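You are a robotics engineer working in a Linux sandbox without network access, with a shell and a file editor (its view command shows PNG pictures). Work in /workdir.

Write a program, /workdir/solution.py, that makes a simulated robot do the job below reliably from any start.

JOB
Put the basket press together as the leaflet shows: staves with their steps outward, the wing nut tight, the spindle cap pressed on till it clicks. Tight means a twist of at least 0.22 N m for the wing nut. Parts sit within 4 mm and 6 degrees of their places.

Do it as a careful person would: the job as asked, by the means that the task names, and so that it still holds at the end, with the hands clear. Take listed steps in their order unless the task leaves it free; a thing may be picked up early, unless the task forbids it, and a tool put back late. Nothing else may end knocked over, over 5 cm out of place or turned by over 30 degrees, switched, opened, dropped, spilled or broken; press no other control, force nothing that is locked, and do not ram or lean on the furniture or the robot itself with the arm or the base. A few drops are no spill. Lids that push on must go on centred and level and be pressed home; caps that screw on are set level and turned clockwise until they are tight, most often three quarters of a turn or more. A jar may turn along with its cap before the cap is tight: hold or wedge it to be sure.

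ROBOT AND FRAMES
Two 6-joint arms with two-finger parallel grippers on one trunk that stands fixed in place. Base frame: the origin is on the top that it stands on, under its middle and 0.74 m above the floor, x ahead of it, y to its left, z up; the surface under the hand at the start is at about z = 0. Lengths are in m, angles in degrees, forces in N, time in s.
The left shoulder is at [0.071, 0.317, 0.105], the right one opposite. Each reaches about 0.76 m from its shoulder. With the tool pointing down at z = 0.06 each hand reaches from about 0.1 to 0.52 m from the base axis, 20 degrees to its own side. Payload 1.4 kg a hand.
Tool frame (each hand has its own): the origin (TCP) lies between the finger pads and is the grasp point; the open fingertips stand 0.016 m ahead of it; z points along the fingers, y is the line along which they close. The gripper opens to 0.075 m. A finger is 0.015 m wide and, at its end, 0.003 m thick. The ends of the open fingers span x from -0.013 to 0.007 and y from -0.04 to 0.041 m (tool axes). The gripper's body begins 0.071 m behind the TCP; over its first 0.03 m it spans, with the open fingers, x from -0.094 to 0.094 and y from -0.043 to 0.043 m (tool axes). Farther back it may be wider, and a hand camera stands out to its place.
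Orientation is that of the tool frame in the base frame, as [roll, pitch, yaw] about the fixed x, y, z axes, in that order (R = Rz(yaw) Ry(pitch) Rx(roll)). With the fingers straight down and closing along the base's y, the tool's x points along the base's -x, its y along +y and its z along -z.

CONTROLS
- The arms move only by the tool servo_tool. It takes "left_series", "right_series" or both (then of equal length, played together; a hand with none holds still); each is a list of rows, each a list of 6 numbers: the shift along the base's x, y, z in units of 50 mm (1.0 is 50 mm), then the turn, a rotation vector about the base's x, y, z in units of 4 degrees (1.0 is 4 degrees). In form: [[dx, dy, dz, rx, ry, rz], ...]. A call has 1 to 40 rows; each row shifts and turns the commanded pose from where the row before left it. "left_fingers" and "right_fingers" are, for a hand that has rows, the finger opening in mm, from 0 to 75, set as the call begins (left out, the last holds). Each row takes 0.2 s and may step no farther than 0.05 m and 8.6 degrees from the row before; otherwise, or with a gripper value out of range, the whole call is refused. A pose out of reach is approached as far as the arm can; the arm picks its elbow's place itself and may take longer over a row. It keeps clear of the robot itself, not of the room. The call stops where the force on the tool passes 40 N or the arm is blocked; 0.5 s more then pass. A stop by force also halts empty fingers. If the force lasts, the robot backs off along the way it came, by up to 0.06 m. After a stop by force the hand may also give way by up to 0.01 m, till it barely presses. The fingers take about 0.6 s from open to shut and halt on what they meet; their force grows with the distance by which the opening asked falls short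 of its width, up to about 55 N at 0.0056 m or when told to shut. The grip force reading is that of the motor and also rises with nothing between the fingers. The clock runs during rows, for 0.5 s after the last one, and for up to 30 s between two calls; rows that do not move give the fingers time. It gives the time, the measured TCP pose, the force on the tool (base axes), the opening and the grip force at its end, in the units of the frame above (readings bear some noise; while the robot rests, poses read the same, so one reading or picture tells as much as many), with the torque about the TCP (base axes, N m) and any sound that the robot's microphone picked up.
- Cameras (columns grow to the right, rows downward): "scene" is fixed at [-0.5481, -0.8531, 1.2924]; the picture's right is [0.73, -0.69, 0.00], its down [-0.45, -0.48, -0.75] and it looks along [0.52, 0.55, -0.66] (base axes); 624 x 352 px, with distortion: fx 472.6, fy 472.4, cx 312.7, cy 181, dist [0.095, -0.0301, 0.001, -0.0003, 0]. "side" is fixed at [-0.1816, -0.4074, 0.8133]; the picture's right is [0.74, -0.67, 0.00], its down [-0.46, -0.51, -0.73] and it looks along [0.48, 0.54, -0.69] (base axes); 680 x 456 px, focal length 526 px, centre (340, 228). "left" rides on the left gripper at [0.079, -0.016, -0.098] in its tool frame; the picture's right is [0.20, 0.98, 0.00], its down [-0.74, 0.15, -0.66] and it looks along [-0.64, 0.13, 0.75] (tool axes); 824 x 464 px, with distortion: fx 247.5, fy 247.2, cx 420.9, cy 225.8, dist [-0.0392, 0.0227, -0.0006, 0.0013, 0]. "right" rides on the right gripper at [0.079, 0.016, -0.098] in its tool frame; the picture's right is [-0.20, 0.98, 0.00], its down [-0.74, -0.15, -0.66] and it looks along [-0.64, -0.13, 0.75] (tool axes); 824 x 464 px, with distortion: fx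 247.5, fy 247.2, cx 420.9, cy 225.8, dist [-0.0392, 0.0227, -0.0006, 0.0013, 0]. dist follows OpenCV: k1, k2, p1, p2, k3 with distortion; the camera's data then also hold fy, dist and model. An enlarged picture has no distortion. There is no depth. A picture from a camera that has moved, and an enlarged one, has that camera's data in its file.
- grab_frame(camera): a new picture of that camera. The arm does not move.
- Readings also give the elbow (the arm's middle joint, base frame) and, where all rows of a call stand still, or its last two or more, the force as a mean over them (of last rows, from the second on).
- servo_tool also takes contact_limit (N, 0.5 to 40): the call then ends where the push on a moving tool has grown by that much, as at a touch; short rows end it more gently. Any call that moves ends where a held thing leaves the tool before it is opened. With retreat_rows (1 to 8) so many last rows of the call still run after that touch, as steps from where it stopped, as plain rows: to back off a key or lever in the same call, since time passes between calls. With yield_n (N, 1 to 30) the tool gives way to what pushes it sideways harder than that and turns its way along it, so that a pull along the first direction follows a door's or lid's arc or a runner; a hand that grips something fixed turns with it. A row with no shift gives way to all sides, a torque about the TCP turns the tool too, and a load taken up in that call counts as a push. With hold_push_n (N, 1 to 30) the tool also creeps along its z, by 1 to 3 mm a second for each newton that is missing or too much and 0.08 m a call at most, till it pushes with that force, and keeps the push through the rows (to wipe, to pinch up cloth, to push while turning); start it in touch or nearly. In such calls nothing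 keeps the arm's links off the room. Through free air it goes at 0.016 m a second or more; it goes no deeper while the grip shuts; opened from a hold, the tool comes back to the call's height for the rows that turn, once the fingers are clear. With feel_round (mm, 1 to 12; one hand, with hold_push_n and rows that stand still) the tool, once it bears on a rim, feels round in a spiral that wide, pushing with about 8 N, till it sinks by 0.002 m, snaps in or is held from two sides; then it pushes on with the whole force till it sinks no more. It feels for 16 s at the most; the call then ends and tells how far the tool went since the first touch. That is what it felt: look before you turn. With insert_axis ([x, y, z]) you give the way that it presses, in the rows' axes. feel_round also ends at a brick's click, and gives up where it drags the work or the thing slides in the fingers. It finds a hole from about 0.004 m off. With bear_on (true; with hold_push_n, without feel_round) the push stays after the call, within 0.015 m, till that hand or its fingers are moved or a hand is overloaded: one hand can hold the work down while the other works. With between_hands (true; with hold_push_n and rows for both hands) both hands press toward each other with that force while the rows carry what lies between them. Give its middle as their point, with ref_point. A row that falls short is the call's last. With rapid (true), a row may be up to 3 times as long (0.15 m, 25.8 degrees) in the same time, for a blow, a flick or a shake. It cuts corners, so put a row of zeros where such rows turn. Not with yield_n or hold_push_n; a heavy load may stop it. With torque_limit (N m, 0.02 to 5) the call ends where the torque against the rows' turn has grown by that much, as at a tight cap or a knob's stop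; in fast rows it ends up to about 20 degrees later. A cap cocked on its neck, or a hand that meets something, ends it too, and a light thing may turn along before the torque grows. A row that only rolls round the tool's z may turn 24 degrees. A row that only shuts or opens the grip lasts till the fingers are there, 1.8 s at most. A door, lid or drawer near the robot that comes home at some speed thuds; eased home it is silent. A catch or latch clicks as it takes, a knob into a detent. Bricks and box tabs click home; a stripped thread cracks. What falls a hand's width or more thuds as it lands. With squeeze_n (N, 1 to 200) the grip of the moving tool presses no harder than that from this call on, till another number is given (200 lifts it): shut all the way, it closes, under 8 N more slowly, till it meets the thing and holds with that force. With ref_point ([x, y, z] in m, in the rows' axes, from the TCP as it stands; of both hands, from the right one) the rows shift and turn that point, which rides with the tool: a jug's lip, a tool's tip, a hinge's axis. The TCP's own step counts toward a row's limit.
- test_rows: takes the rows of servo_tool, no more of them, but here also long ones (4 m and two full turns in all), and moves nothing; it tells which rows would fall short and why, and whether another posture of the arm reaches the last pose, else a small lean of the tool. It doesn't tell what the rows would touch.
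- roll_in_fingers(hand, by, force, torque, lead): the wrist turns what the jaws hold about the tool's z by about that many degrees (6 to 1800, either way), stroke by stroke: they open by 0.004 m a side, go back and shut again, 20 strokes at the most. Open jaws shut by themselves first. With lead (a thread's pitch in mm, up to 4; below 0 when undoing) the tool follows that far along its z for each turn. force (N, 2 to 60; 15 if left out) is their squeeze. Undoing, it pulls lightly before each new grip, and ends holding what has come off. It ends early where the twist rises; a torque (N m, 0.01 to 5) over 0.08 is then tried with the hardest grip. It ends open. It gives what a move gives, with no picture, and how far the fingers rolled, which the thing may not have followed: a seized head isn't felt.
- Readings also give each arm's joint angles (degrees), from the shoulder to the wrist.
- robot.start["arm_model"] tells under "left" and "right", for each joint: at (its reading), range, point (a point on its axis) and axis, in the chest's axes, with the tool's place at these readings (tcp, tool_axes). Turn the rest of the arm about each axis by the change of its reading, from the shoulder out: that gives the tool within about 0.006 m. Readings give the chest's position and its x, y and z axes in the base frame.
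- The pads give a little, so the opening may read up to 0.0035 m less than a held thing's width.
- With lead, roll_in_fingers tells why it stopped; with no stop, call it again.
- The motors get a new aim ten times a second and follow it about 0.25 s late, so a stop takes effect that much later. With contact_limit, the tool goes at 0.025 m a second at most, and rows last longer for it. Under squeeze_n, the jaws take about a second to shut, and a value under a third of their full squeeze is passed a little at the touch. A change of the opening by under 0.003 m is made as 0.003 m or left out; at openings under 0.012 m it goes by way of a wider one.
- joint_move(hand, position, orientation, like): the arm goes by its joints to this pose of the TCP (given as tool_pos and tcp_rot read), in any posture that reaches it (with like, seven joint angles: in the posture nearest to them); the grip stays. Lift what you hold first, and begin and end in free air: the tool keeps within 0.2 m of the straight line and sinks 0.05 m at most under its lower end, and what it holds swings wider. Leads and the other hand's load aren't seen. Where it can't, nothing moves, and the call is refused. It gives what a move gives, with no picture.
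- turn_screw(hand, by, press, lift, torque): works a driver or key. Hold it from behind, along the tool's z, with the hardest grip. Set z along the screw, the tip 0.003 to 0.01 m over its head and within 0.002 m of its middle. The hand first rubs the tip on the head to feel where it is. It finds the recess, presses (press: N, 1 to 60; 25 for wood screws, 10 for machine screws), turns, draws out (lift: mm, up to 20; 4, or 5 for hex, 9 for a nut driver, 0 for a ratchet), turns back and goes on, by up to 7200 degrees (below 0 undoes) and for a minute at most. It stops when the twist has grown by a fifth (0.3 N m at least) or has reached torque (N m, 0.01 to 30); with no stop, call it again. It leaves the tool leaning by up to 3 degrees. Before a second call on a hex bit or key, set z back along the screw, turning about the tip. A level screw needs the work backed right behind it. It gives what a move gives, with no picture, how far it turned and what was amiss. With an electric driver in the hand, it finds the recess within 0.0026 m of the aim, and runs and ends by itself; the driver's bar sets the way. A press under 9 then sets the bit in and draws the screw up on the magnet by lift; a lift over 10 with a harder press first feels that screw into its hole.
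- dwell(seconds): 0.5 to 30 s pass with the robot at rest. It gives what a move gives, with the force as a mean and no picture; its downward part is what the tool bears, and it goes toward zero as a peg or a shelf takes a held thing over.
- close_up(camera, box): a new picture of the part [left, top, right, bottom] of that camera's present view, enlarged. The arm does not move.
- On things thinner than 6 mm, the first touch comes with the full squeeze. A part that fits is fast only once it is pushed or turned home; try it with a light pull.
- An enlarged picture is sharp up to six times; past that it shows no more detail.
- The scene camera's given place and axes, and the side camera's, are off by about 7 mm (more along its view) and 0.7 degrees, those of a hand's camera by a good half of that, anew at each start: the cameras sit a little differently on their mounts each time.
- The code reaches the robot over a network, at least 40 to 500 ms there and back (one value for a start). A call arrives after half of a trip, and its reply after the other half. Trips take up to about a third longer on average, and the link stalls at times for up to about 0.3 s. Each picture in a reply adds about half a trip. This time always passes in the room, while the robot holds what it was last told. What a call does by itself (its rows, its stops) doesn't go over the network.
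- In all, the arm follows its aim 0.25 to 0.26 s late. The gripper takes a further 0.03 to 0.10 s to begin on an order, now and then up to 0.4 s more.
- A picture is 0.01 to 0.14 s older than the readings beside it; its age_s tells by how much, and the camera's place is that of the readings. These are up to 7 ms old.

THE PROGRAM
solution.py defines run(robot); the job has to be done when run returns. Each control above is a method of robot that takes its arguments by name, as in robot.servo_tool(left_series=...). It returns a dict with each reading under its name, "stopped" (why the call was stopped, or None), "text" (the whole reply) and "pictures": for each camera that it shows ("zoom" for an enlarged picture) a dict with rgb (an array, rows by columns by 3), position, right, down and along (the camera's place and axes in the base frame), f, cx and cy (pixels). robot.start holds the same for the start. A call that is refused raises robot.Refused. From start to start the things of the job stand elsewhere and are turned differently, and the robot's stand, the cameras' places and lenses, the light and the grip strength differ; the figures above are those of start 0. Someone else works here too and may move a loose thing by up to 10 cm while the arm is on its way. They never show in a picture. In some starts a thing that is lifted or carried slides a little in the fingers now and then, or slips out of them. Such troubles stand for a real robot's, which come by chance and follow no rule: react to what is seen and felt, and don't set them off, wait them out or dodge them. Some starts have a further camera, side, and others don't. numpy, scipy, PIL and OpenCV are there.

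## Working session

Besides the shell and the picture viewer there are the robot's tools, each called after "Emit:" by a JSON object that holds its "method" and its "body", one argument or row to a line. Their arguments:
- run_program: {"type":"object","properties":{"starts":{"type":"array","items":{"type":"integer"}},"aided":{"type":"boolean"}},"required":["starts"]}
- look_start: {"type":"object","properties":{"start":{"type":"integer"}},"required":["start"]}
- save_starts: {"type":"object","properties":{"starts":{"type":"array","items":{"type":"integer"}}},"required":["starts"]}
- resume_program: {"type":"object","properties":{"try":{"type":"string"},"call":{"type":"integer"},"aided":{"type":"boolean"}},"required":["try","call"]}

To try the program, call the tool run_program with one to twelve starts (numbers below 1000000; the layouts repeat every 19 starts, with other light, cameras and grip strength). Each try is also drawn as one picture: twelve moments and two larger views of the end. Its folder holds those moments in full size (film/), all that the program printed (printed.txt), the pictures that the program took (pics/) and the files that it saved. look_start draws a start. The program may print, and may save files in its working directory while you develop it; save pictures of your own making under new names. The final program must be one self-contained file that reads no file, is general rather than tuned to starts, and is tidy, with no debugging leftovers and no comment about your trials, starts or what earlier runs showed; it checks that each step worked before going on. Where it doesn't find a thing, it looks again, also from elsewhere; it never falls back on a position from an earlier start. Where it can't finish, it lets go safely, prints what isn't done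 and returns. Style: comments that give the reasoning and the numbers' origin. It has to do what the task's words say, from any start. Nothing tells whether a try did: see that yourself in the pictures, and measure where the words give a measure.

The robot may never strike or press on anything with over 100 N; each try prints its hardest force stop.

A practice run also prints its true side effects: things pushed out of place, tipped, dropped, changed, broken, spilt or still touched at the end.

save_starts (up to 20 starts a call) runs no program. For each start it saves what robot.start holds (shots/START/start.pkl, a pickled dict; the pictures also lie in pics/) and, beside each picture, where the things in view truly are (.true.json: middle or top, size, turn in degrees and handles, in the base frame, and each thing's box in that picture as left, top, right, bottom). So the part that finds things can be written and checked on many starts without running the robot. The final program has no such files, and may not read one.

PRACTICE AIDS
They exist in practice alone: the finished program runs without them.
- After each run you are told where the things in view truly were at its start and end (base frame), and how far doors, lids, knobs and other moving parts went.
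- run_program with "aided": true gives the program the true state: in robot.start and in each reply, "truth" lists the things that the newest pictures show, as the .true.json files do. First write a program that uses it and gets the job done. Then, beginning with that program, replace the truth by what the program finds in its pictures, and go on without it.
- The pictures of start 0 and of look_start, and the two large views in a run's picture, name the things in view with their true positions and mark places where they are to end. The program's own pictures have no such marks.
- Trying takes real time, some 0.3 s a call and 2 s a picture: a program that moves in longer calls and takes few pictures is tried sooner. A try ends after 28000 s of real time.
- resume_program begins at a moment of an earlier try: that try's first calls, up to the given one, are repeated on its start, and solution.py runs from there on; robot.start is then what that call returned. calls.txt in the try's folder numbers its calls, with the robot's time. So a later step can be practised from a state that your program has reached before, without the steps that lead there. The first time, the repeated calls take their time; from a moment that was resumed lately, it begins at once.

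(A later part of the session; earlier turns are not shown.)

```bash
cd /workdir; cat src/b_parts.py src/c_arm.py
```

```text
# ---------------------------------------------------------------------------
# The kit and the hand. All sizes are in millimetres, measured in close-ups.
# Each part stands on z = 0 of its own frame, the way up that the leaflet shows.
# ---------------------------------------------------------------------------

DISH_FLOOR = 36.0
SOCKET_CIRCLE = 47.5
SOCKET_TOP = 52.0
THREAD_TOP = 166.0
SPINDLE_TOP = 190.0
STAVE_HEIGHT = 95.0


def dish_shape(sockets=8):
    """The dish with its spindle and sockets."""
    press = Shape()
    press.lathe([(90, 35.2), (90, 50), (85.8, 50)])
    press.arc(85.8, DISH_FLOOR)
    press.tube(85.8, 90, 35.2, 50)
    press.tube(0, 90, 35.2, DISH_FLOOR)
    socket = Shape()
    socket.box((-7.25, 7.25), (-14.35, 14.35), (DISH_FLOOR, SOCKET_TOP))
    socket.lines([(x, y, SOCKET_TOP) for x, y in
                  ((3.95, 11.05), (-3.95, 11.05), (-3.95, -11.05), (3.95, -11.05))], True)
    for k in range(sockets):
        press.add(socket, rot_z(45 * k) @ shift(SOCKET_CIRCLE * MM))
    for r, z0, z1 in ((6, DISH_FLOOR, THREAD_TOP), (4.5, THREAD_TOP, SPINDLE_TOP - 1)):
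        press.cones.append(np.array([r, z0, r, z1]) * MM)
        press.tube(0, r, z0, z1)
    press.arc(3.5, SPINDLE_TOP)
    return press


def feet_shape():
    """The three feet, and the spout, which points along -x."""
    feet, foot = Shape(), Shape()
    for z in (0, 4.7):
        foot.lines([(92, 10.9, z), (111, 10.9, z), (111, -10.9, z), (92, -10.9, z)])
    foot.box((60, 111), (-10.9, 10.9), (0, 4.7), False)
    foot.box((60, 88), (-10.9, 10.9), (0, 35), False)
    for k in range(3):
        feet.add(foot, rot_z(120 * k))
    feet.box((-112, -88), (-8, 8), (15, 44), False)
    return feet


def press_shape():
    press = dish_shape()
    press.add(feet_shape(), np.eye(4))
    return press


def plate_shape(r, thickness, hub, height):
    plate = Shape()
    plate.lathe([(r, 0), (r, thickness)])
    plate.lathe([(hub, thickness), (hub, height), (6.7, height)])
    plate.tube(6.7, r, 0, thickness)
    plate.tube(6.7, hub, 0, height)
    return plate


def hoop_shape(inner, outer, reach):
    """A band with a lug at either end of its x axis."""
    hoop, lug = Shape(), Shape()
    hoop.lathe([(outer, 0), (outer, 13.8), (inner, 13.8)])
    hoop.arc(inner, 0)
    hoop.tube(inner, outer, 0, 13.8)
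    for z in (0, 13.8):
        lug.lines([(outer, 4.9, z), (reach, 4.9, z), (reach, -4.9, z), (outer, -4.9, z)])
    for y in (-4.9, 4.9):
        lug.lines([(reach, y, 0), (reach, y, 13.8)])
    lug.box((outer - 1, reach), (-4.9, 4.9), (0, 13.8), False)
    for yaw in (0, 180):
        hoop.add(lug, rot_z(yaw))
    return hoop


def ring_shape(r, height, bore):
    ring = Shape()
    ring.lathe([(r, 0), (r, height), (bore, height)])
    ring.tube(bore, r, 0, height)
    return ring


def nut_shape():
    """The wings lie along x."""
    nut, wing = ring_shape(12.5, 15.8, 6.5), Shape()
    outline = [(11.4, 1), (28, 8.3), (28.6, 24.2), (16.6, 24), (11.1, 15.8)]
    wing.prism(*([(x, y, z) for x, z in outline] for y in (-3.4, 3.4)))
    for yaw in (0, 180):
        nut.add(wing, rot_z(yaw))
    return nut


def cap_shape():
    cap = Shape()
    cap.lathe([(9, 0), (9, 15.7), (6, 21)])
    cap.tube(0, 9, 0, 15.7)
    cap.tube(0, 6, 0, 21)
    return cap


def stave_shape():
    """The origin is under the tenon; the steps face +x and curve about the spindle."""
    stave, half, back = Shape(), 15.5, 43.5 - SOCKET_CIRCLE
    profile = [(49, 95), (52.1, 89), (52.1, 68), (55.1, 68), (56.5, 66.3), (56.5, 32), (60, 32), (60, 16.4)]

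    def front(r, y, z):
        return math.sqrt(r * r - y * y) - SOCKET_CIRCLE, y, z

    for r, z in profile:
        stave.arc(r, z, (-SOCKET_CIRCLE, 0), math.asin(half / r))
    for y in (-half, half):
        stave.lines([(back, y, 16.4), (back, y, 95)] + [front(r, y, z) for r, z in profile], True)
    for z in (16.4, 95):
        stave.lines([(back, -half, z), (back, half, z)])
    for step in (profile[:2], profile[3:5], profile[6:7]):
        levels = step + [(step[-1][0], 16.4)]
        stave.solid([front(r, y, z) for r, z in levels for y in np.linspace(-half, half, 5)]
                    + [(back, y, z) for _, z in levels for y in (-half, half)])
    stave.box((-4, 4), (-11, 11), (1.4, 16.4))
    stave.solid([(x, y, z) for z, inset in ((0, 1.5), (1.4, 0)) for x in (inset - 4, 4 - inset)
                 for y in (inset - 11, 11 - inset)])
    return stave


def rack_shape():
    rack = Shape()
    rack.box((-115, 115), (-52, 52), (0, 20))
    return rack


# Sections through a finger with the grip shut: z, inner y, outer y, and the x of its rear edge.
# The pad toes in by 3.4 degrees; the front edge, turned to the camera, runs straight at x = 5.5.
BLADE = [(15, -0.4, 2.8, -7.5), (-11.7, 1.2, 7.7, -30), (-35, 2.6, 17, -54), (-50, 3.5, 24, -91),
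         (-66, 3.5, 24, -91)]


def finger_shape(side):
    finger = Shape()
    mirror = np.array([1, side, 1])
    finger.lines(mirror * [(5.4, 3.16, -45), (5.46, -0.37, 14.5), (5.46, 2.8, 14.5),
                           (5.33, 7.65, -11.7), (5.8, 20, -42)])
    for pair in zip(BLADE, BLADE[1:]):
        finger.solid([mirror * (x, y, z) for z, inner, outer, rear in pair
                      for x in (5.4, rear) for y in (inner, outer)])
    return finger


def palm_shape():
    palm = Shape()
    palm.box((-91, 6), (-41, 41), (-86, -61), False)
    palm.box((-70, -12), (-29, 29), (-165, -86), False)
    return palm


FINGERS = {side: finger_shape(side) for side in (-1, 1)}
PALM = palm_shape()


def patch(corners, spacing):
    """Points spread over a four-sided patch, from millimetres to metres."""
    a, b, c, d = np.asarray(corners, float)
    u, v = (np.linspace(0, 1, 2 + int(max(np.linalg.norm(p - q), np.linalg.norm(r - s)) / spacing))
            for p, q, r, s in ((a, b, d, c), (a, d, b, c)))
    u, v = (k.reshape(-1, 1) for k in np.meshgrid(u, v))
    return ((1 - v) * (a + u * (b - a)) + v * (d + u * (c - d))) * MM


def bunches(points, size=24):
    """Points split into close-lying bunches of equal size."""
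    if len(points) <= size:
        return [np.resize(points, (size, 3))]
    points = points[np.argsort(points[:, np.ptp(points, axis=0).argmax()])]
    return bunches(points[:len(points) // 2], size) + bunches(points[len(points) // 2:], size)


@functools.cache
def hand_skin(opening, camera_side):
    """Bunches of points on the hand, in the tool frame, to keep it off things. The opening is in mm."""
    points = []
    for side in (-1, 1):
        for (z0, in0, out0, rear0), (z1, in1, out1, rear1), spacing in zip(BLADE, BLADE[1:], (7, 11, 16, 24)):
            for y0, y1 in ((in0, in1), (out0, out1)):
                face = np.array([(6, y0, z0), (rear0, y0, z0), (rear1, y1, z1), (6, y1, z1)])
                points.append(patch((face + [0, opening / 2, 0]) * [1, side, 1], spacing))
    for z, spacing in ((-61, 11), (-86, 30)):
        points.append(patch([(6, -41, z), (-91, -41, z), (-91, 41, z), (6, 41, z)], spacing))
    # The camera's housing and the strut that carries it.
    y0, y1 = camera_side * 16 - 15, camera_side * 16 + 15
    outline = [(-10, -112), (70, -104), (88, -90), (102, -107), (85, -123)]
    for (x0, z0), (x1, z1) in zip(outline, outline[1:]):
        points.append(patch([(x0, y0, z0), (x1, y0, z1), (x1, y1, z1), (x0, y1, z0)], 12))
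    return np.array(bunches(np.unique(np.vstack(points).round(5), axis=0)))


# ---------------------------------------------------------------------------
# The arms.
# ---------------------------------------------------------------------------

# How far each joint's command must lead before it overcomes its friction. The elbow's
# sign is set against its neighbours' so that shaking all joints hardly tilts the tool.
STICTION = np.array([0.45, 0.55, -0.7, 0.65, 0.45, 0.6]) * DEG
# A shake that dies away, in units of that, leaves every joint at its command.
FADE = np.linspace(2.0, 0.3, 12)


def spins(axis, angles):
    """Turns about one coordinate axis, as a stack of poses."""
    i, j = (axis + 1) % 3, (axis + 2) % 3
    T = np.tile(np.eye(4), (len(angles), 1, 1))
    T[:, i, i] = T[:, j, j] = np.cos(angles)
    T[:, j, i], T[:, i, j] = np.sin(angles), -np.sin(angles)
    return T


def tool_reading(reply, hand):
    R = Rotation.from_euler("xyz", reply[hand + "_tcp_rot"], degrees=True).as_matrix()
    return pose(R, reply[hand + "_tool_pos"])


def camera_pose(picture):
    axes = np.array([picture["right"], picture["down"], picture["along"]]).T
    return pose(Rotation.from_matrix(axes).as_matrix(), picture["position"])


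class Linkage:
    """An arm's geometry, taken from the robot's own model.

    Joint angles are in radians: bearing, shoulder, elbow and wrist pitch (each 0 when in line,
    with the arm straight up), the wrist's sideways lean and the roll. All methods take stacks.
    """

    AXES = (2, 1, 1, 1, 0, 2)

    def __init__(self, start, hand):
        model, used = start["arm_model"][hand], [0, 1, 3, 4, 5, 6]
        chest = pose(np.array(start["chest axes"]).T, start["chest position"])
        point = apply(chest, model["point"])[used]
        axis = np.array(model["axis"])[used] @ chest[:3, :3].T
        tool = chest @ pose(np.array(model["tool_axes"]).T, model["tcp"])
        meet = point[4] + axis[4] * ((point[5] - point[4]) @ axis[4])
        self.foot = np.r_[point[0, :2], point[1, 2]]
        self.out, *self.lengths = np.linalg.norm(np.diff([self.foot, *point[1:4], meet], axis=0), axis=1)
        self.tcp = -apply(inverse(tool), meet)
        at = self.solve(tool[None])
        sense = [F[0, :3, k] @ a for F, k, a in zip(self.frames(at), self.AXES, axis)]
        travel = (np.array(model["range"]) - np.array(model["at"])[:, None])[used] * DEG
        self.limits = np.sort(at.T + np.sign(sense)[:, None] * travel, axis=1).T

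    def frames(self, q):
        """The pose of each joint, then of the tool."""
        before = [shift(*self.foot), shift(self.out), *(shift(z=d) for d in self.lengths), np.eye(4)]
        frames = [np.eye(4)]
        for step, axis, angles in zip(before, self.AXES, q.T):
            frames.append(frames[-1] @ step @ spins(axis, angles))
        return frames[1:] + [frames[-1] @ shift(*self.tcp)]

    def solve(self, T):
        """The joint angles, elbow up, for tool poses; not a number where out of reach."""
        upper, fore, wrist = self.lengths
        meet = T[:, :3, 3] - T[:, :3, :3] @ self.tcp - self.foot
        bearing = np.arctan2(meet[:, 1], meet[:, 0])
        R = spins(2, -bearing) @ T
        pitch = np.arctan2(R[:, 0, 2], R[:, 2, 2]) % (2 * math.pi)
        r = np.hypot(meet[:, 0], meet[:, 1]) - self.out - wrist * np.sin(pitch)
        z = meet[:, 2] - wrist * np.cos(pitch)
        with np.errstate(invalid="ignore"):
            elbow = np.arccos((r * r + z * z - upper ** 2 - fore ** 2) / (2 * upper * fore))
        shoulder = np.arctan2(r, z) - np.arctan2(fore * np.sin(elbow), upper + fore * np.cos(elbow))
        return np.c_[bearing, shoulder, elbow, pitch - shoulder - elbow,
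                     -np.arcsin(np.clip(R[:, 1, 2], -1, 1)), np.arctan2(R[:, 1, 0], R[:, 1, 1])]


class Arm:
    """One arm with its hand and camera. Poses and angles are the true ones, not those read.

    The readings differ from the truth by an offset and a sag in each joint and by how the whole
    arm stands. These errors are fitted to the camera's sightings of the press.
    """

    # Their likely sizes: joint offsets, sag for each metre of overhang, then a shift and a turn
    # of the whole arm, and of the tool on its wrist.
    DOUBT = np.r_[np.array([0.7, 0.7, 0.7, 3, 3, 3, 2, 2, 4, 6]) * DEG,
                  np.array([30, 30, 10]) * MM, np.array([0.5, 0.5, 5]) * DEG,
                  np.array([1, 1, 2]) * MM, np.array([0.3, 0.3, 0.1]) * DEG]

    def __init__(self, robot, hand):
        self.robot, self.hand = robot, hand
        self.linkage = Linkage(robot.start, hand)
        self.errors = np.zeros(len(self.DOUBT))
        self.sightings = []
        self.lens = robot.start["pictures"][hand]
        self.mount = inverse(tool_reading(robot.start, hand)) @ camera_pose(self.lens)
        self.held = None
        self.take_readings(robot.start)
        self.command = self.reading

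    # -- The model ----------------------------------------------------------

    def bend(self, q):
        """True angles less read ones."""
        frames = self.linkage.frames(q)
        mass = (frames[5] @ shift(z=0.07))[:, :3, 3]
        bend = np.tile(self.errors[:6], (len(q), 1))
        for j in range(1, 5):
            overhang = np.cross(UP, mass - frames[j][:, :3, 3])
            bend[:, j] += self.errors[5 + j] * (overhang * frames[j][:, :3, Linkage.AXES[j]]).sum(1)
        return bend

    def ends(self):
        """What the errors add before the first joint and after the last."""
        foot = shift(*self.linkage.foot)
        return moved(foot, self.errors[10:16]) @ inverse(foot), moved(np.eye(4), self.errors[16:])

    def frames(self, q):
        before, after = self.ends()
        frames = [before @ F for F in self.linkage.frames(np.atleast_2d(q))]
        return frames[:6] + [frames[6] @ after]

    def solve(self, T):
        before, after = self.ends()
        return self.linkage.solve(inverse(before) @ np.reshape(T, (-1, 4, 4)) @ inverse(after))

    def room(self, q):
        """Degrees to the nearest joint limit, by the true and by the read angles."""
        low, high = self.linkage.limits
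        room = np.min([np.minimum(a - low, high - a).min(1) for a in (q, q - self.bend(q))], axis=0)
        return np.nan_to_num(room / DEG, nan=-90)

    def true_angles(self, reading):
        reading = np.atleast_2d(reading)
        return reading + self.bend(reading + self.errors[:6])

    @property
    def q(self):
        return self.true_angles(self.reading)[0]

    @property
    def T(self):
        return self.frames(self.q)[-1][0]

    @property
    def aim(self):
        """The pose that the arm would take if nothing held it back."""
        return self.frames(self.true_angles(self.command))[-1][0]

    def learn(self):
        """Fit the errors to the sightings: pairs of read angles and the tool's pose as seen."""
        readings, seen = map(np.array, zip(*self.sightings))

        def misfit(scaled):
            self.errors = scaled * self.DOUBT
            model = self.frames(self.true_angles(readings))[-1]
            turns = Rotation.from_matrix(seen[:, :3, :3] @ model[:, :3, :3].transpose(0, 2, 1))
            # Play in the gears leaves each sighting some 0.5 mm and 0.12 degrees off.
            return np.r_[(seen - model)[:, :3, 3].ravel() / (0.5 * MM),
                         turns.as_rotvec().ravel() / (0.12 * DEG), scaled]

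        misfit(least_squares(misfit, self.errors / self.DOUBT, loss="soft_l1", f_scale=2).x)

    # -- Moving -------------------------------------------------------------

    def take_readings(self, reply):
        self.reading = self.linkage.solve(tool_reading(reply, self.hand)[None])[0]
        self.opening = reply[self.hand + "_gripper_width"]
        self.force = np.array(reply[self.hand + "_force"])
        self.torque = np.array(reply[self.hand + "_ft_torque"])
        self.reply = reply

    def rows(self, commands):
        """The robot's rows, in its units of 50 mm and 4 degrees, that lead through these commands."""
        poses = self.linkage.frames(np.vstack([self.command, commands]))[-1]
        steps = [gap(A, B) / ([0.05] * 3 + [4 * DEG] * 3) for A, B in zip(poses, poses[1:])]
        return {self.hand + "_series": np.array(steps).tolist()}

    def play(self, path, shake=0.0, fingers=None, **options):
        """Go through these joint angles, one to a row. Tells why it stopped early, if it did."""
        path = np.atleast_2d(path)
        swing = shake * (-1.0) ** np.arange(len(path))
        commands = path - self.bend(path) + swing[:, None] * STICTION
        if fingers is not None:
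            options[self.hand + "_fingers"] = fingers / MM
        for first in range(0, len(commands), 40):
            self.take_readings(self.robot.servo_tool(**self.rows(commands[first:first + 40]), **options))
            self.command = commands[first:first + 40][-1]
            if self.reply["stopped"] or "out of reach" in self.reply["text"]:
                self.command = self.reading
                return self.reply["stopped"] or "out of reach"
        return None

    def allows(self, corners):
        """Whether the robot's own guard lets the arm pass by way of these joint angles."""
        corners = np.vstack([self.true_angles(self.command), corners])
        path = np.vstack([np.linspace(a, b, 40 // len(corners) + 1)[1:] for a, b in zip(corners, corners[1:])])
        try:
            return "fall short" not in self.robot.test_rows(**self.rows(path - self.bend(path)))["text"]
        except self.robot.Refused:
            return False

    def glide(self, corners, **options):
        """Go through free air by way of these joint angles, easing in and out."""
        corners = np.vstack([self.true_angles(self.command), corners])
        path = np.vstack([np.linspace(a, b, 25) for a, b in zip(corners, corners[1:])])
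        tool = self.frames(path)[-1]
        swing = Rotation.from_matrix(tool[1:, :3, :3] @ tool[:-1, :3, :3].transpose(0, 2, 1)).magnitude()
        swing = np.maximum(swing, np.abs(np.diff(path, axis=0)).max(1))
        stride = np.linalg.norm(np.diff(tool[:, :3, 3], axis=0), axis=1)
        # At most 4 cm and 7 degrees to a row, and less with something in the hand.
        rows = np.r_[0, np.cumsum(np.maximum(stride / 0.04, swing / (7 * DEG)))] * (1.5 if self.held else 1)
        count = int(rows[-1]) + 4
        pace = np.minimum(np.minimum(np.arange(count) + 1, count - np.arange(count)), 4)
        along = np.cumsum(pace) / pace.sum() * rows[-1]
        stopped = self.play(np.array([np.interp(along, rows, angles) for angles in path.T]).T, **options)
        # In free air only friction parts a joint from its command; anything more is sag or drift.
        self.command = self.reading + np.clip(self.command - self.reading, -np.abs(STICTION), np.abs(STICTION))
        return stopped

    def follow(self, poses, shake=0.0, **options):
        path = self.solve(poses)
        if self.room(path).min() < -2:
            raise Trouble(f"the {self.hand} arm cannot reach along its path")
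        return self.play(path, shake, **options)

    def line(self, T, stride=5 * MM):
        """Poses that lead straight to T, by at most this stride and 3 degrees to a row."""
        start = self.aim
        step = gap(start, T)
        count = 1 + int(max(np.linalg.norm(step[:3]) / stride, np.linalg.norm(step[3:]) / (3 * DEG)))
        return [blend(start, T, (k + 1) / count) for k in range(count)]

    def settle(self, T, within=MM, way=()):
        """Bring the tool to pose T in free air, from close by or along a way of poses."""
        foot = self.held[1] if self.held else np.eye(4)
        for attempt in range(4):
            stopped = self.follow([*way] + [T] * (len(FADE) + 1), np.r_[np.ones(len(way)), FADE, 0])
            # The shake shows where the command really leads, give or take 0.6 mm each time.
            self.command = self.command + (self.reading - self.command) / (1 + attempt / 2)
            miss, way = gap(self.T @ foot, T @ foot), ()
            if stopped or np.linalg.norm(miss[:3]) + 0.03 * np.linalg.norm(miss[3:]) < within:
                return stopped

    def grip(self, opening, **options):
        """Set the fingers and give them a second."""
        self.play(np.repeat(self.true_angles(self.command), 5, axis=0), fingers=opening, **options)

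    def eased(self, poses, pivot):
        """These tool poses, each tipped outward as far as the wrist's range needs.

        The pivot is a point in the tool frame.
        """
        points = poses[:, :3, :3] @ pivot + poses[:, :3, 3]
        axes = unit(np.cross(points - self.linkage.foot, UP))
        poses, tipped = poses.copy(), poses.copy()
        room = self.room(self.solve(poses))
        for _ in range(30):
            if room.min() >= 2:
                break
            tipped[:, :3, :3] = Rotation.from_rotvec(axes * 1.5 * DEG).as_matrix() @ tipped[:, :3, :3]
            tipped[:, :3, 3] = points - tipped[:, :3, :3] @ pivot
            now = self.room(self.solve(tipped))
            better = (room < 2) & (now > room)
            poses[better], room[better] = tipped[better], now[better]
        return poses

    def jacobian(self):
        """How the tool shifts and turns, in the base's axes, with each joint."""
        frames = self.frames(self.q)
        axes = np.array([F[0, :3, k] for F, k in zip(frames, Linkage.AXES)])
        return np.c_[np.cross(axes, frames[-1][0, :3, 3] - [F[0, :3, 3] for F in frames[:6]]), axes].T

    # -- Looking ------------------------------------------------------------

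    def picture(self, points=None, margin=8 * MM):
        """A picture from the hand: the whole view, or a close-up that takes in these points."""
        if points is None:
            return self.robot.grab_frame(camera=self.hand)["pictures"][self.hand]
        view = View(self.lens, [Link(self.T @ self.mount)])
        around = np.vstack([np.eye(3), -np.eye(3)]) * margin
        at = np.clip(view.project((np.asarray(points)[:, None] + around).reshape(-1, 3)), 0, view.size)
        # Past six times a close-up shows no more.
        half = view.size / 2 * np.clip((np.ptp(at, axis=0) / view.size).max(), 1 / 6, 0.99)
        middle = np.clip((at.min(0) + at.max(0)) / 2, half, view.size - half)
        box = [int(k) for k in (*(middle - half), *(middle + half))]
        return self.robot.close_up(camera=self.hand, box=box)["pictures"]["zoom"]

    def hand_items(self, link):
        """The hand's own parts, which hide things from a camera."""
        fingers = [Item(FINGERS[side], link, Link(shift(y=side * self.opening / 2)), fitted=False,
                        margin=1.5 * MM) for side in (-1, 1)]
        return fingers + [Item(PALM, link, fitted=False, margin=3 * MM)]

    def calibrate_mount(self):
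        """Find where the camera sits on the hand, from the fingers' edges at two openings."""
        at = self.mount[:3, 3]
        # The camera's given place is off by some 3 mm and 0.3 degrees along each axis.
        slip = Link(np.eye(4), (3, 3, 3, 0.3, 0.3, 0.3))
        chain, views = [Link(shift(*at)), slip, Link(shift(*-at) @ self.mount)], []
        for opening in (0.045, 0.075):
            self.grip(opening)
            items = [Item(FINGERS[side], Link(shift(y=side * self.opening / 2))) for side in (-1, 1)]
            frame = [(0.005, y * (opening / 2 + 0.02), z) for y in (-1, 1) for z in (-0.04, 0.02)]
            views.append(View(self.picture(apply(self.T, frame)), chain, items))
        starts = [shift(*d) for d in np.vstack([np.zeros(3), np.eye(3), -np.eye(3)]) * 4 * MM]
        if best_fit(views, slip, starts, (3, 2, 1, 0.5, 0.25)).score() < 0.45:
            return False
        self.mount = chain_pose(chain)
        return True

    # -- The room that it takes ---------------------------------------------

    def balls(self, q):
        """Balls around the upper arm (5), forearm, wrist and hand: middles and radii."""
        frames = self.frames(q)
        upper, fore, wrist = self.linkage.lengths
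        spots = ([(1, (0, 0, upper * t), 0.045) for t in np.linspace(0, 1, 5)]
                 + [(2, (-0.02, 0, fore * t), 0.045) for t in np.linspace(0.2, 1, 5)]
                 + [(3, (0, 0, wrist), 0.04), (3, (-0.045, 0, wrist + 0.01), 0.042), (5, (0, 0, 0.04), 0.036),
                    (6, (-0.041, 0, -0.08), 0.07), (6, (-0.015, 0, -0.02), 0.055),
                    (6, (0.035, 0, -0.115), 0.025), (6, self.mount[:3, 3] + (0.007, 0, -0.008), 0.022)])
        middles = np.stack([(frames[k] @ np.r_[at, 1])[:, :3] for k, at, _ in spots], axis=1)
        return middles, np.array([radius for _, _, radius in spots])
```

```bash
cd /workdir; cat src/d_scene.py src/e_find.py
```

```text
# ---------------------------------------------------------------------------
# The table: what stands on it, and ways for the arms between these things.
# ---------------------------------------------------------------------------

class Thing:
    """Something on the table. Its pose is None while it is not known."""

    def __init__(self, name, shape, T=None, period=0):
        self.name, self.shape, self.T = name, shape, T
        self.period = period    # degrees after which it looks the same; 0 if it is round
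        self.corners = np.vstack(shape.blocks)
        self.low, self.high = self.corners.min(0), self.corners.max(0)
        self.skin = np.array(bunches(np.vstack([shape.points[::4], self.corners])))

    def outline(self, T=None):
        return apply(self.T if T is None else T, self.corners)

    def middle(self):
        return apply(self.T, (self.low + self.high) / 2)


def grid(x, y, pitch):
    """Points of the table top, in rows."""
    u, v = np.meshgrid(np.arange(*x, pitch), np.arange(*y, pitch), indexing="ij")
    return np.stack([u, v, 0 * u], axis=-1)


def parked(arm, bearing=None):
    """Drawn back over its stand with the hand high, by default turned away from the other arm."""
    return np.array([30 * np.sign(arm.linkage.foot[1]) if bearing is None else bearing, -25, 80, 88, 0, 0]) * DEG


class Scene:
    # Clearances beyond this are all alike.
    PLENTY = 0.03

    def __init__(self, robot):
        self.robot = robot
        self.random = np.random.default_rng(0)
        self.left, self.right = self.arms = Arm(robot, "left"), Arm(robot, "right")
        stand, mast = Shape(), Shape()
        stand.tube(0, 42, 0, 110)
        stand.box((-36, 36), (-100, 100), (0, 6), False)
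        mast.tube(0, 50, 0, 900)
        self.things = [Thing("arm stand", stand, shift(*arm.linkage.foot[:2])) for arm in self.arms]
        self.things.append(Thing("camera mast", mast, shift()))
        # The hands stay above this height while anything on the table is unaccounted for.
        self.floor = 0.0

    def other(self, arm):
        return self.left if arm is self.right else self.right

    def placed(self, *but):
        return [thing for thing in self.things if thing.T is not None and thing not in but]

    def clearance(self, arm, q, opening=None, skip=(), planning=False):
        """For each set of joint angles, the least distance from the arm and its load to anything.

        For planning, the hand counts as empty and the other arm as parked.
        """
        q, load, other = np.atleast_2d(q), None if planning else arm.held, self.other(arm)
        skin = hand_skin(round((opening or arm.opening) / MM), np.sign(arm.mount[1, 3]))
        # The fingertips are meant to come close to the table.
        tips = (np.linalg.norm(skin[..., ::2], axis=2) < 0.02) * 0.008
        if load:
            skin = np.vstack([skin, apply(load[1], load[0].skin)])
            tips = np.vstack([tips, np.zeros(load[0].skin.shape[:2])])
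        tool, (balls, radii) = arm.frames(q)[-1], arm.balls(q)
        heights = tool[:, 2, :3] @ skin.reshape(-1, 3).T + tool[:, 2, 3:] + tips.ravel()
        least = np.minimum(heights.min(1), (balls[:, 3:13, 2] - radii[3:13]).min(1))
        least = np.minimum(least - self.floor, self.PLENTY)
        # Balls around the bunches tell which of them need a closer look.
        middles = skin.mean(1)
        padding = np.r_[np.linalg.norm(skin - middles[:, None], axis=2).max(1), radii[3:13]]
        middles = np.concatenate([middles @ tool[:, :3, :3].transpose(0, 2, 1) + tool[:, None, :3, 3],
                                  balls[:, 3:13]], axis=1)
        for thing in self.placed(*skip):
            to_thing = inverse(thing.T)
            local = apply(to_thing, middles)
            row, k = np.nonzero(np.maximum(thing.low - local, local - thing.high).max(2) - padding < least[:, None])
            if len(row):
                bound = thing.shape.distance(local[row, k]) - padding[k]
                np.minimum.at(least, row, bound + np.where(k < len(skin), 2 * padding[k], 0))
                close = (bound < least[row]) & (k < len(skin))
                T = to_thing @ tool[row[close]]
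                points = skin[k[close]] @ T[:, :3, :3].transpose(0, 2, 1) + T[:, None, :3, 3]
                np.minimum.at(least, row[close], thing.shape.distance(points.reshape(-1, 3)).reshape(-1, 24).min(1))
        others, sizes = other.balls(parked(other) if planning else other.q)
        apart = np.linalg.norm(balls[:, :, None] - others, axis=3) - radii[:, None] - sizes
        folded = np.linalg.norm(balls[:, 13:, None] - balls[:, None, :5], axis=3) - radii[13:, None] - radii[:5]
        # The robot's own guard steps in early between the arms; the balls are roomy within one.
        return np.minimum(least, np.minimum(apart.min((1, 2)) - 0.01, folded.min((1, 2)) + 0.01))

    def waypoints(self, arm, ends, scatter, count):
        """Postures to try between two ends: raised over the straight way, or drawn back."""
        share = self.random.choice([0, 0, 0.25, 0.5, 0.75, 1, 1], count)
        tools = arm.frames(ends)[-1]
        raised = []
        for t in share:
            T = moved(blend(*tools, t), self.random.normal(0, scatter, 6) * [0.15, 0.15, 0, 0.5, 0.5, 1])
            T[2, 3] += self.random.uniform(0.01, 0.2)
            raised.append(moved(T, np.r_[0, 0, 0, unit(np.cross(T[:3, 3] - arm.linkage.foot, UP))
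                                         * self.random.uniform(0, 0.6)]))
        back = ends[0] + share[:, None] * (ends[1] - ends[0])
        back[:, 1:] += self.random.uniform(0.1, 1, (count, 1)) * (parked(arm) - back)[:, 1:]
        nodes = np.vstack([arm.solve(raised), back + self.random.normal(0, scatter / 2, back.shape)])
        nodes = nodes[arm.room(nodes) > 2]
        return nodes[self.clearance(arm, nodes) > 0.022]

    def route(self, arm, goal):
        """Joint angles by way of which the arm gets to the goal without touching anything."""
        ends = np.array([arm.q, goal])
        at_ends = self.clearance(arm, ends)

        def free(legs):
            paths = [np.linspace(a, b, 4 + int(np.abs(b - a).max() / (2.5 * DEG))) for a, b in legs]
            if not paths:
                return np.zeros(0, bool)
            q = np.vstack(paths)
            # Underway the arm strays by up to a centimetre; near either end it goes slowly.
            needed = np.minimum((at_ends - 3 * MM + 0.03 * cdist(q, ends)).min(1), 0.018)
            firsts = np.cumsum([0] + [len(path) for path in paths[:-1]])
            return np.logical_and.reduceat(self.clearance(arm, q) >= needed, firsts)

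        if free([ends])[0] and arm.allows(ends[1:]):
            return ends[1:]
        for scatter, count in ((0.1, 25), (0.15, 60), (0.25, 120), (0.4, 200)):
            nodes = self.waypoints(arm, ends, scatter, count)
            early = nodes[free([(ends[0], node) for node in nodes])]
            late = nodes[free([(node, ends[1]) for node in nodes])]
            lengths = cdist(early, ends[:1]) + cdist(early, late) + cdist(ends[1:], late)
            legs = [(early[k // len(late)], late[k % len(late)]) for k in np.argsort(lengths, None)[:count]]
            legs += [(node, node) for node in early if (node == late).all(1).any()]
            for leg in [leg for leg, good in zip(legs, free(legs)) if good][:3]:
                if arm.allows(np.vstack([leg, goal])):
                    return np.vstack([leg, goal])
        raise Trouble(f"the {arm.hand} arm finds no free way")

    def travel(self, arm, goal, **options):
        stopped = arm.glide(self.route(arm, goal), **options)
        if stopped:
            raise Trouble(f"the {arm.hand} arm was stopped on its way: {stopped}")

    def park(self, arm, bearing=None):
        if np.abs(parked(arm, bearing) - arm.q).max() > 5 * DEG:
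            self.travel(arm, parked(arm, bearing))

    def way_out(self, arm, T, straight=0.0, opening=None):
        """Poses from T that go straight up so far, and then by the best slant into the open.

        On the slant the hand may tip about its load's foot, to keep within its range.
        """
        way = [shift(z=h) @ T for h in np.linspace(0, straight, 1 + math.ceil(straight / (4 * MM)))]
        slants = [UP] + [(math.cos(a), math.sin(a), z) for a in np.arange(12) * 30 * DEG for z in (0.2, 1.5)]
        reaches = np.arange(16) * 7 * MM
        rays = np.tile(way[-1], (len(slants), len(reaches), 1, 1))
        rays[..., :3, 3] += unit(slants)[:, None] * reaches[:, None]
        rays = arm.eased(rays.reshape(-1, 4, 4), arm.held[1][:3, 3] if arm.held else np.zeros(3))
        q = arm.solve(rays)
        clear, reached = np.full(len(q), -1.0), arm.room(q) > 0
        clear[reached] = self.clearance(arm, q[reached], opening)
        clear = clear.reshape(len(slants), -1)
        # The best slant ends in the open, is short, and nowhere comes closer than at its start.
        worth = np.minimum(clear, 0.024) + 4 * np.minimum.accumulate(clear, 1) - 0.05 * reaches
        worth[0] += 0.001
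        best, count = np.unravel_index(worth.argmax(), worth.shape)
        return way + list(rays.reshape(*clear.shape, 4, 4)[best, 1:count + 1])

    def viewpoints(self, arm, target, distances, heights=(35, 88), count=12000, most=250):
        """Free postures that show the target clear of the fingers, from these distances and
        heights (degrees over the table)."""
        draw = lambda *limits: self.random.uniform(*limits, count)
        rays = spins(2, draw(0, 2 * math.pi)) @ spins(1, (90 + draw(*heights)) * DEG)
        # The fingers fill the picture's middle, so the target goes 14 to 30 degrees above that.
        cameras = rays @ spins(2, draw(0, 2 * math.pi)) @ spins(1, draw(-25, 25) * DEG) \
            @ spins(0, draw(-30, -20) * DEG)
        cameras[:, :3, 3] = target - rays[:, :3, 2] * draw(*distances)[:, None]
        q = arm.solve(cameras @ inverse(arm.mount))
        q = q[(arm.room(q) > 3) & (np.abs(q[:, 4]) < 50 * DEG)][:most]
        return q[self.clearance(arm, q) > 0.022]

    def view(self, arm, picture, hand=None, fitted=(), hidden=()):
        """A hand's picture with the items to fit, and all else that may stand in front of them."""
        hand = hand or Link(arm.T)
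        others = [Item(thing.shape, Link(thing.T), fitted=False, margin=1.5 * MM)
                  for thing in self.placed(*hidden)]
        return View(picture, [hand, Link(arm.mount)], [*fitted, *arm.hand_items(hand), *others])


# ---------------------------------------------------------------------------
# Finding the press, and calibrating the arms on it.
# ---------------------------------------------------------------------------

# The part of the table that the arms can work on.
TABLE_X, TABLE_Y = (0.04, 0.66), (-0.46, 0.68)


def free_pixels(view):
    """Which pixels show none of the view's other items: the hand, and things already found."""
    camera = chain_pose(view.chain)
    free = np.ones(view.size[::-1], np.uint8)
    for item in view.items:
        for block in () if item.fitted else item.shape.blocks:
            local = apply(inverse(camera) @ chain_pose(item.chain), block)
            local = local[local[:, 2] > 0.005]
            if len(local) > 2:
                cv2.fillConvexPoly(free, cv2.convexHull(view.pixels(local).astype(np.int32)), 0)
    return cv2.erode(free, np.ones((5, 5))) > 0


def peaks(scores, count, apart):
    """Indices of the highest local maxima of a 2-d array."""
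    top = (scores == cv2.dilate(scores, np.ones((apart, apart)))) & (scores > 0)
    return np.argwhere(top)[np.argsort(-scores[top])[:count]]


def locate_dish(pictures):
    """Roughly where the press stands: the one red disc of 18 cm, in any of these pictures."""
    pitch = 5 * MM
    spots = grid(TABLE_X, TABLE_Y, pitch) + (0, 0, 0.045)
    red = np.zeros(spots.shape[:2], np.float32)
    for picture in pictures:
        view = View(picture, [Link(camera_pose(picture))])
        at = view.project(spots.reshape(-1, 3)).reshape(*red.shape, 2).astype(np.float32)
        colour = cv2.remap(view.image, at, None, cv2.INTER_LINEAR)
        # Log of red over green: 0.1 to 0.35 on the wood, over 0.7 on the red paint.
        red = np.maximum(red, colour[..., 0] - colour[..., 1] > 0.55)
    disc = cv2.getStructuringElement(cv2.MORPH_ELLIPSE, (37, 37)).astype(np.float32)
    filled = cv2.filter2D(red, -1, disc / disc.sum(), borderType=cv2.BORDER_CONSTANT)
    filled = cv2.GaussianBlur(filled, (0, 0), 2)
    best = np.unravel_index(filled.argmax(), filled.shape)
    return spots[best][:2] if filled[best] > 0.5 else None


def best_turn(view, item, period, widths=(2, 1, 0.5, 0.25)):
    """Fit an item whose place is about right, trying all its turns about its own z."""
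    link, yaws = item.chain[-1], np.arange(0, period, 1.5)
    T = chain_pose(item.chain)
    maps = edge_maps(view, 0.8 * view.scale(T[:3, 3]))
    scores = np.array([sweep(view, maps, item.shape, T @ rot_z(yaw), np.zeros((1, 3))) for yaw in yaws])
    return best_fit([view], link, [link.T @ rot_z(yaws[i]) for i, _ in peaks(scores, 3, 5)], widths)


def sight_press(scene, arm):
    """Find the dish in the hand's picture. Gives the tool's true pose, or None, and how well
    the feet show at each of the eight turns that the sockets leave open."""
    press, first = scene.press, not (scene.left.sightings or scene.right.sightings)
    doubt = 0.045 if len(arm.sightings) < 2 else 0.02
    hand = Link(arm.T, (doubt / MM,) * 3 + (doubt / 0.15 / DEG,) * 3)
    # The sockets would mislead until their turn is known, so at first rim and spindle go alone.
    item = Item(dish_shape(0) if first else press.shape, Link(press.T))
    view = scene.view(arm, arm.picture(press.outline(), doubt + 0.01), hand, [item], [press, scene.beyond])
    middle, eye = apply(press.T, (0, 0, 0.05)), (arm.T @ arm.mount)[:3, 3]
    sight = unit(middle - eye)
    across = unit(np.cross(sight, UP))
    offsets = grid((-doubt, doubt), (-doubt, doubt), 1.5 * MM) @ [across, np.cross(sight, across), sight]
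    maps, free, starts = edge_maps(view, 1.5 * view.scale(middle)), free_pixels(view), []
    for depth in (0,) if len(arm.sightings) > 2 else (-0.02, 0, 0.02):
        scores = sweep(view, maps, item.shape, press.T, offsets.reshape(-1, 3) + depth * sight, free)
        for i, j in peaks(scores.reshape(offsets.shape[:2]), 2, 5):
            # The dish may seem displaced because it is, or because the hand leans.
            lean = about(eye, np.cross(offsets[i, j], sight) / np.linalg.norm(middle - eye))
            starts += [shift(*-depth * sight) @ about(middle, sight * twist * DEG) @ change @ arm.T
                       for change in (lean, shift(*-offsets[i, j]))
                       for twist in ((0,) if arm.sightings else (-3, 3))]
    fit = best_fit([view], hand, starts, (4, 2, 1, 0.5, 0.3))
    if first:
        item.shape = press.shape
        fit = best_turn(view, item, 45)
    # True fits score 0.55 to 0.7, false ones under 0.4.
    if fit.score() < 0.46 or fit.seen() < 1000:
        return None, 0
    seen = chain_pose(item.chain)
    if first:
        # The first sighting says where the press stands, taking the hand's reading for true.
        press.T = upright(arm.T @ inverse(hand.T) @ seen)
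        press.T[2, 3] = 0
    tool, votes = press.T @ inverse(seen) @ hand.T, []
    for k in range(8):
        feet = Item(feet_shape(), Link(press.T @ rot_z(45 * k)))
        fit = Fit([scene.view(arm, view.picture, Link(tool), [feet], [scene.beyond])], (0.5,))
        votes.append(fit.seen() * (fit.score() - 0.15))
    return tool, np.array(votes)


def calibrate(scene, arm):
    """Look at the press from postures as unlike as can be, until the arm's errors are known."""
    choices = scene.viewpoints(arm, apply(scene.press.T, (0, 0, 0.06)), (0.2, 0.34), (35, 75))
    steepness = unit((arm.frames(choices)[-1] @ arm.mount)[:, :3, 3] - scene.press.T[:3, 3])[:, 2]
    taken, mounted, votes = [arm.q], False, 0
    for _ in range(18):
        # The dish is easiest to find from above. Later each step goes a moderate way, so that
        # the last sightings still tell where to look.
        worth = cdist(choices, taken).min(1) - 0.4 * np.linalg.norm(choices - arm.q, axis=1)
        taken.append(choices[np.argmax(worth if arm.sightings else np.minimum(worth, 0.1) + steepness)])
        try:
            scene.travel(arm, taken[-1])
        except Trouble:
            continue
        mounted = mounted or arm.calibrate_mount()
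        seen, feet = sight_press(scene, arm) if mounted else (None, 0)
        if seen is not None:
            arm.sightings.append((arm.reading, seen))
            arm.learn()
            votes = votes + feet
        if len(arm.sightings) == 8:
            return votes
    raise Trouble(f"the {arm.hand} camera does not make out the press")


def recentre(scene):
    """Correct the press's place, which came from one crooked reading, by where the arms stand."""
    change = inverse(upright(blend(*(arm.ends()[0] for arm in scene.arms), 0.5)))
    change[2, 3] = 0
    scene.press.T = change @ scene.press.T
    for arm in scene.arms:
        arm.sightings = [(reading, change @ T) for reading, T in arm.sightings]
        arm.learn()


def find_press(scene):
    """Raise both hands, find the press, and calibrate each arm on it."""
    for arm in scene.arms:
        out = arm.T[:3, 3] - arm.linkage.foot
        arm.follow(arm.line(shift(*arm.T[:2, 3], 0.24) @ rot_z(math.atan2(out[1], out[0]) / DEG)
                            @ rot_y(140) @ rot_z(arm.q[5] / DEG), 0.02))
    # Nothing of the kit stands higher than the spindle.
    scene.floor = SPINDLE_TOP * MM
    pictures = [p for name, p in scene.robot.start["pictures"].items() if name in ("scene", "side")]
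    for bearings in ((-20, 40), (20, 10), (-45, -10)):
        for arm, bearing in zip(scene.arms, bearings):
            scene.park(arm, bearing)
            pictures.append(arm.picture())
        place = locate_dish(pictures)
        if place is not None:
            break
    else:
        raise Trouble("the press is nowhere to be seen")
    scene.press = Thing("press", dish_shape(), shift(*place))
    # Until the rest is found, the hands stay over the staves' tops and near the press's far rim.
    beyond = Shape()
    beyond.box((150, 400), (-500, 500), (0, 300), False)
    scene.beyond = Thing("unknown ground", beyond, shift(*place))
    scene.things += [scene.press, scene.beyond]
    scene.floor = 0.11
    votes = 0
    for arm in scene.arms:
        scene.park(scene.other(arm))
        votes = votes + calibrate(scene, arm)
    print("votes", votes.round())
    scene.things.remove(scene.press)
    scene.press = Thing("press", press_shape(), scene.press.T @ rot_z(45 * votes.argmax()))
    scene.things.append(scene.press)
    recentre(scene)
```

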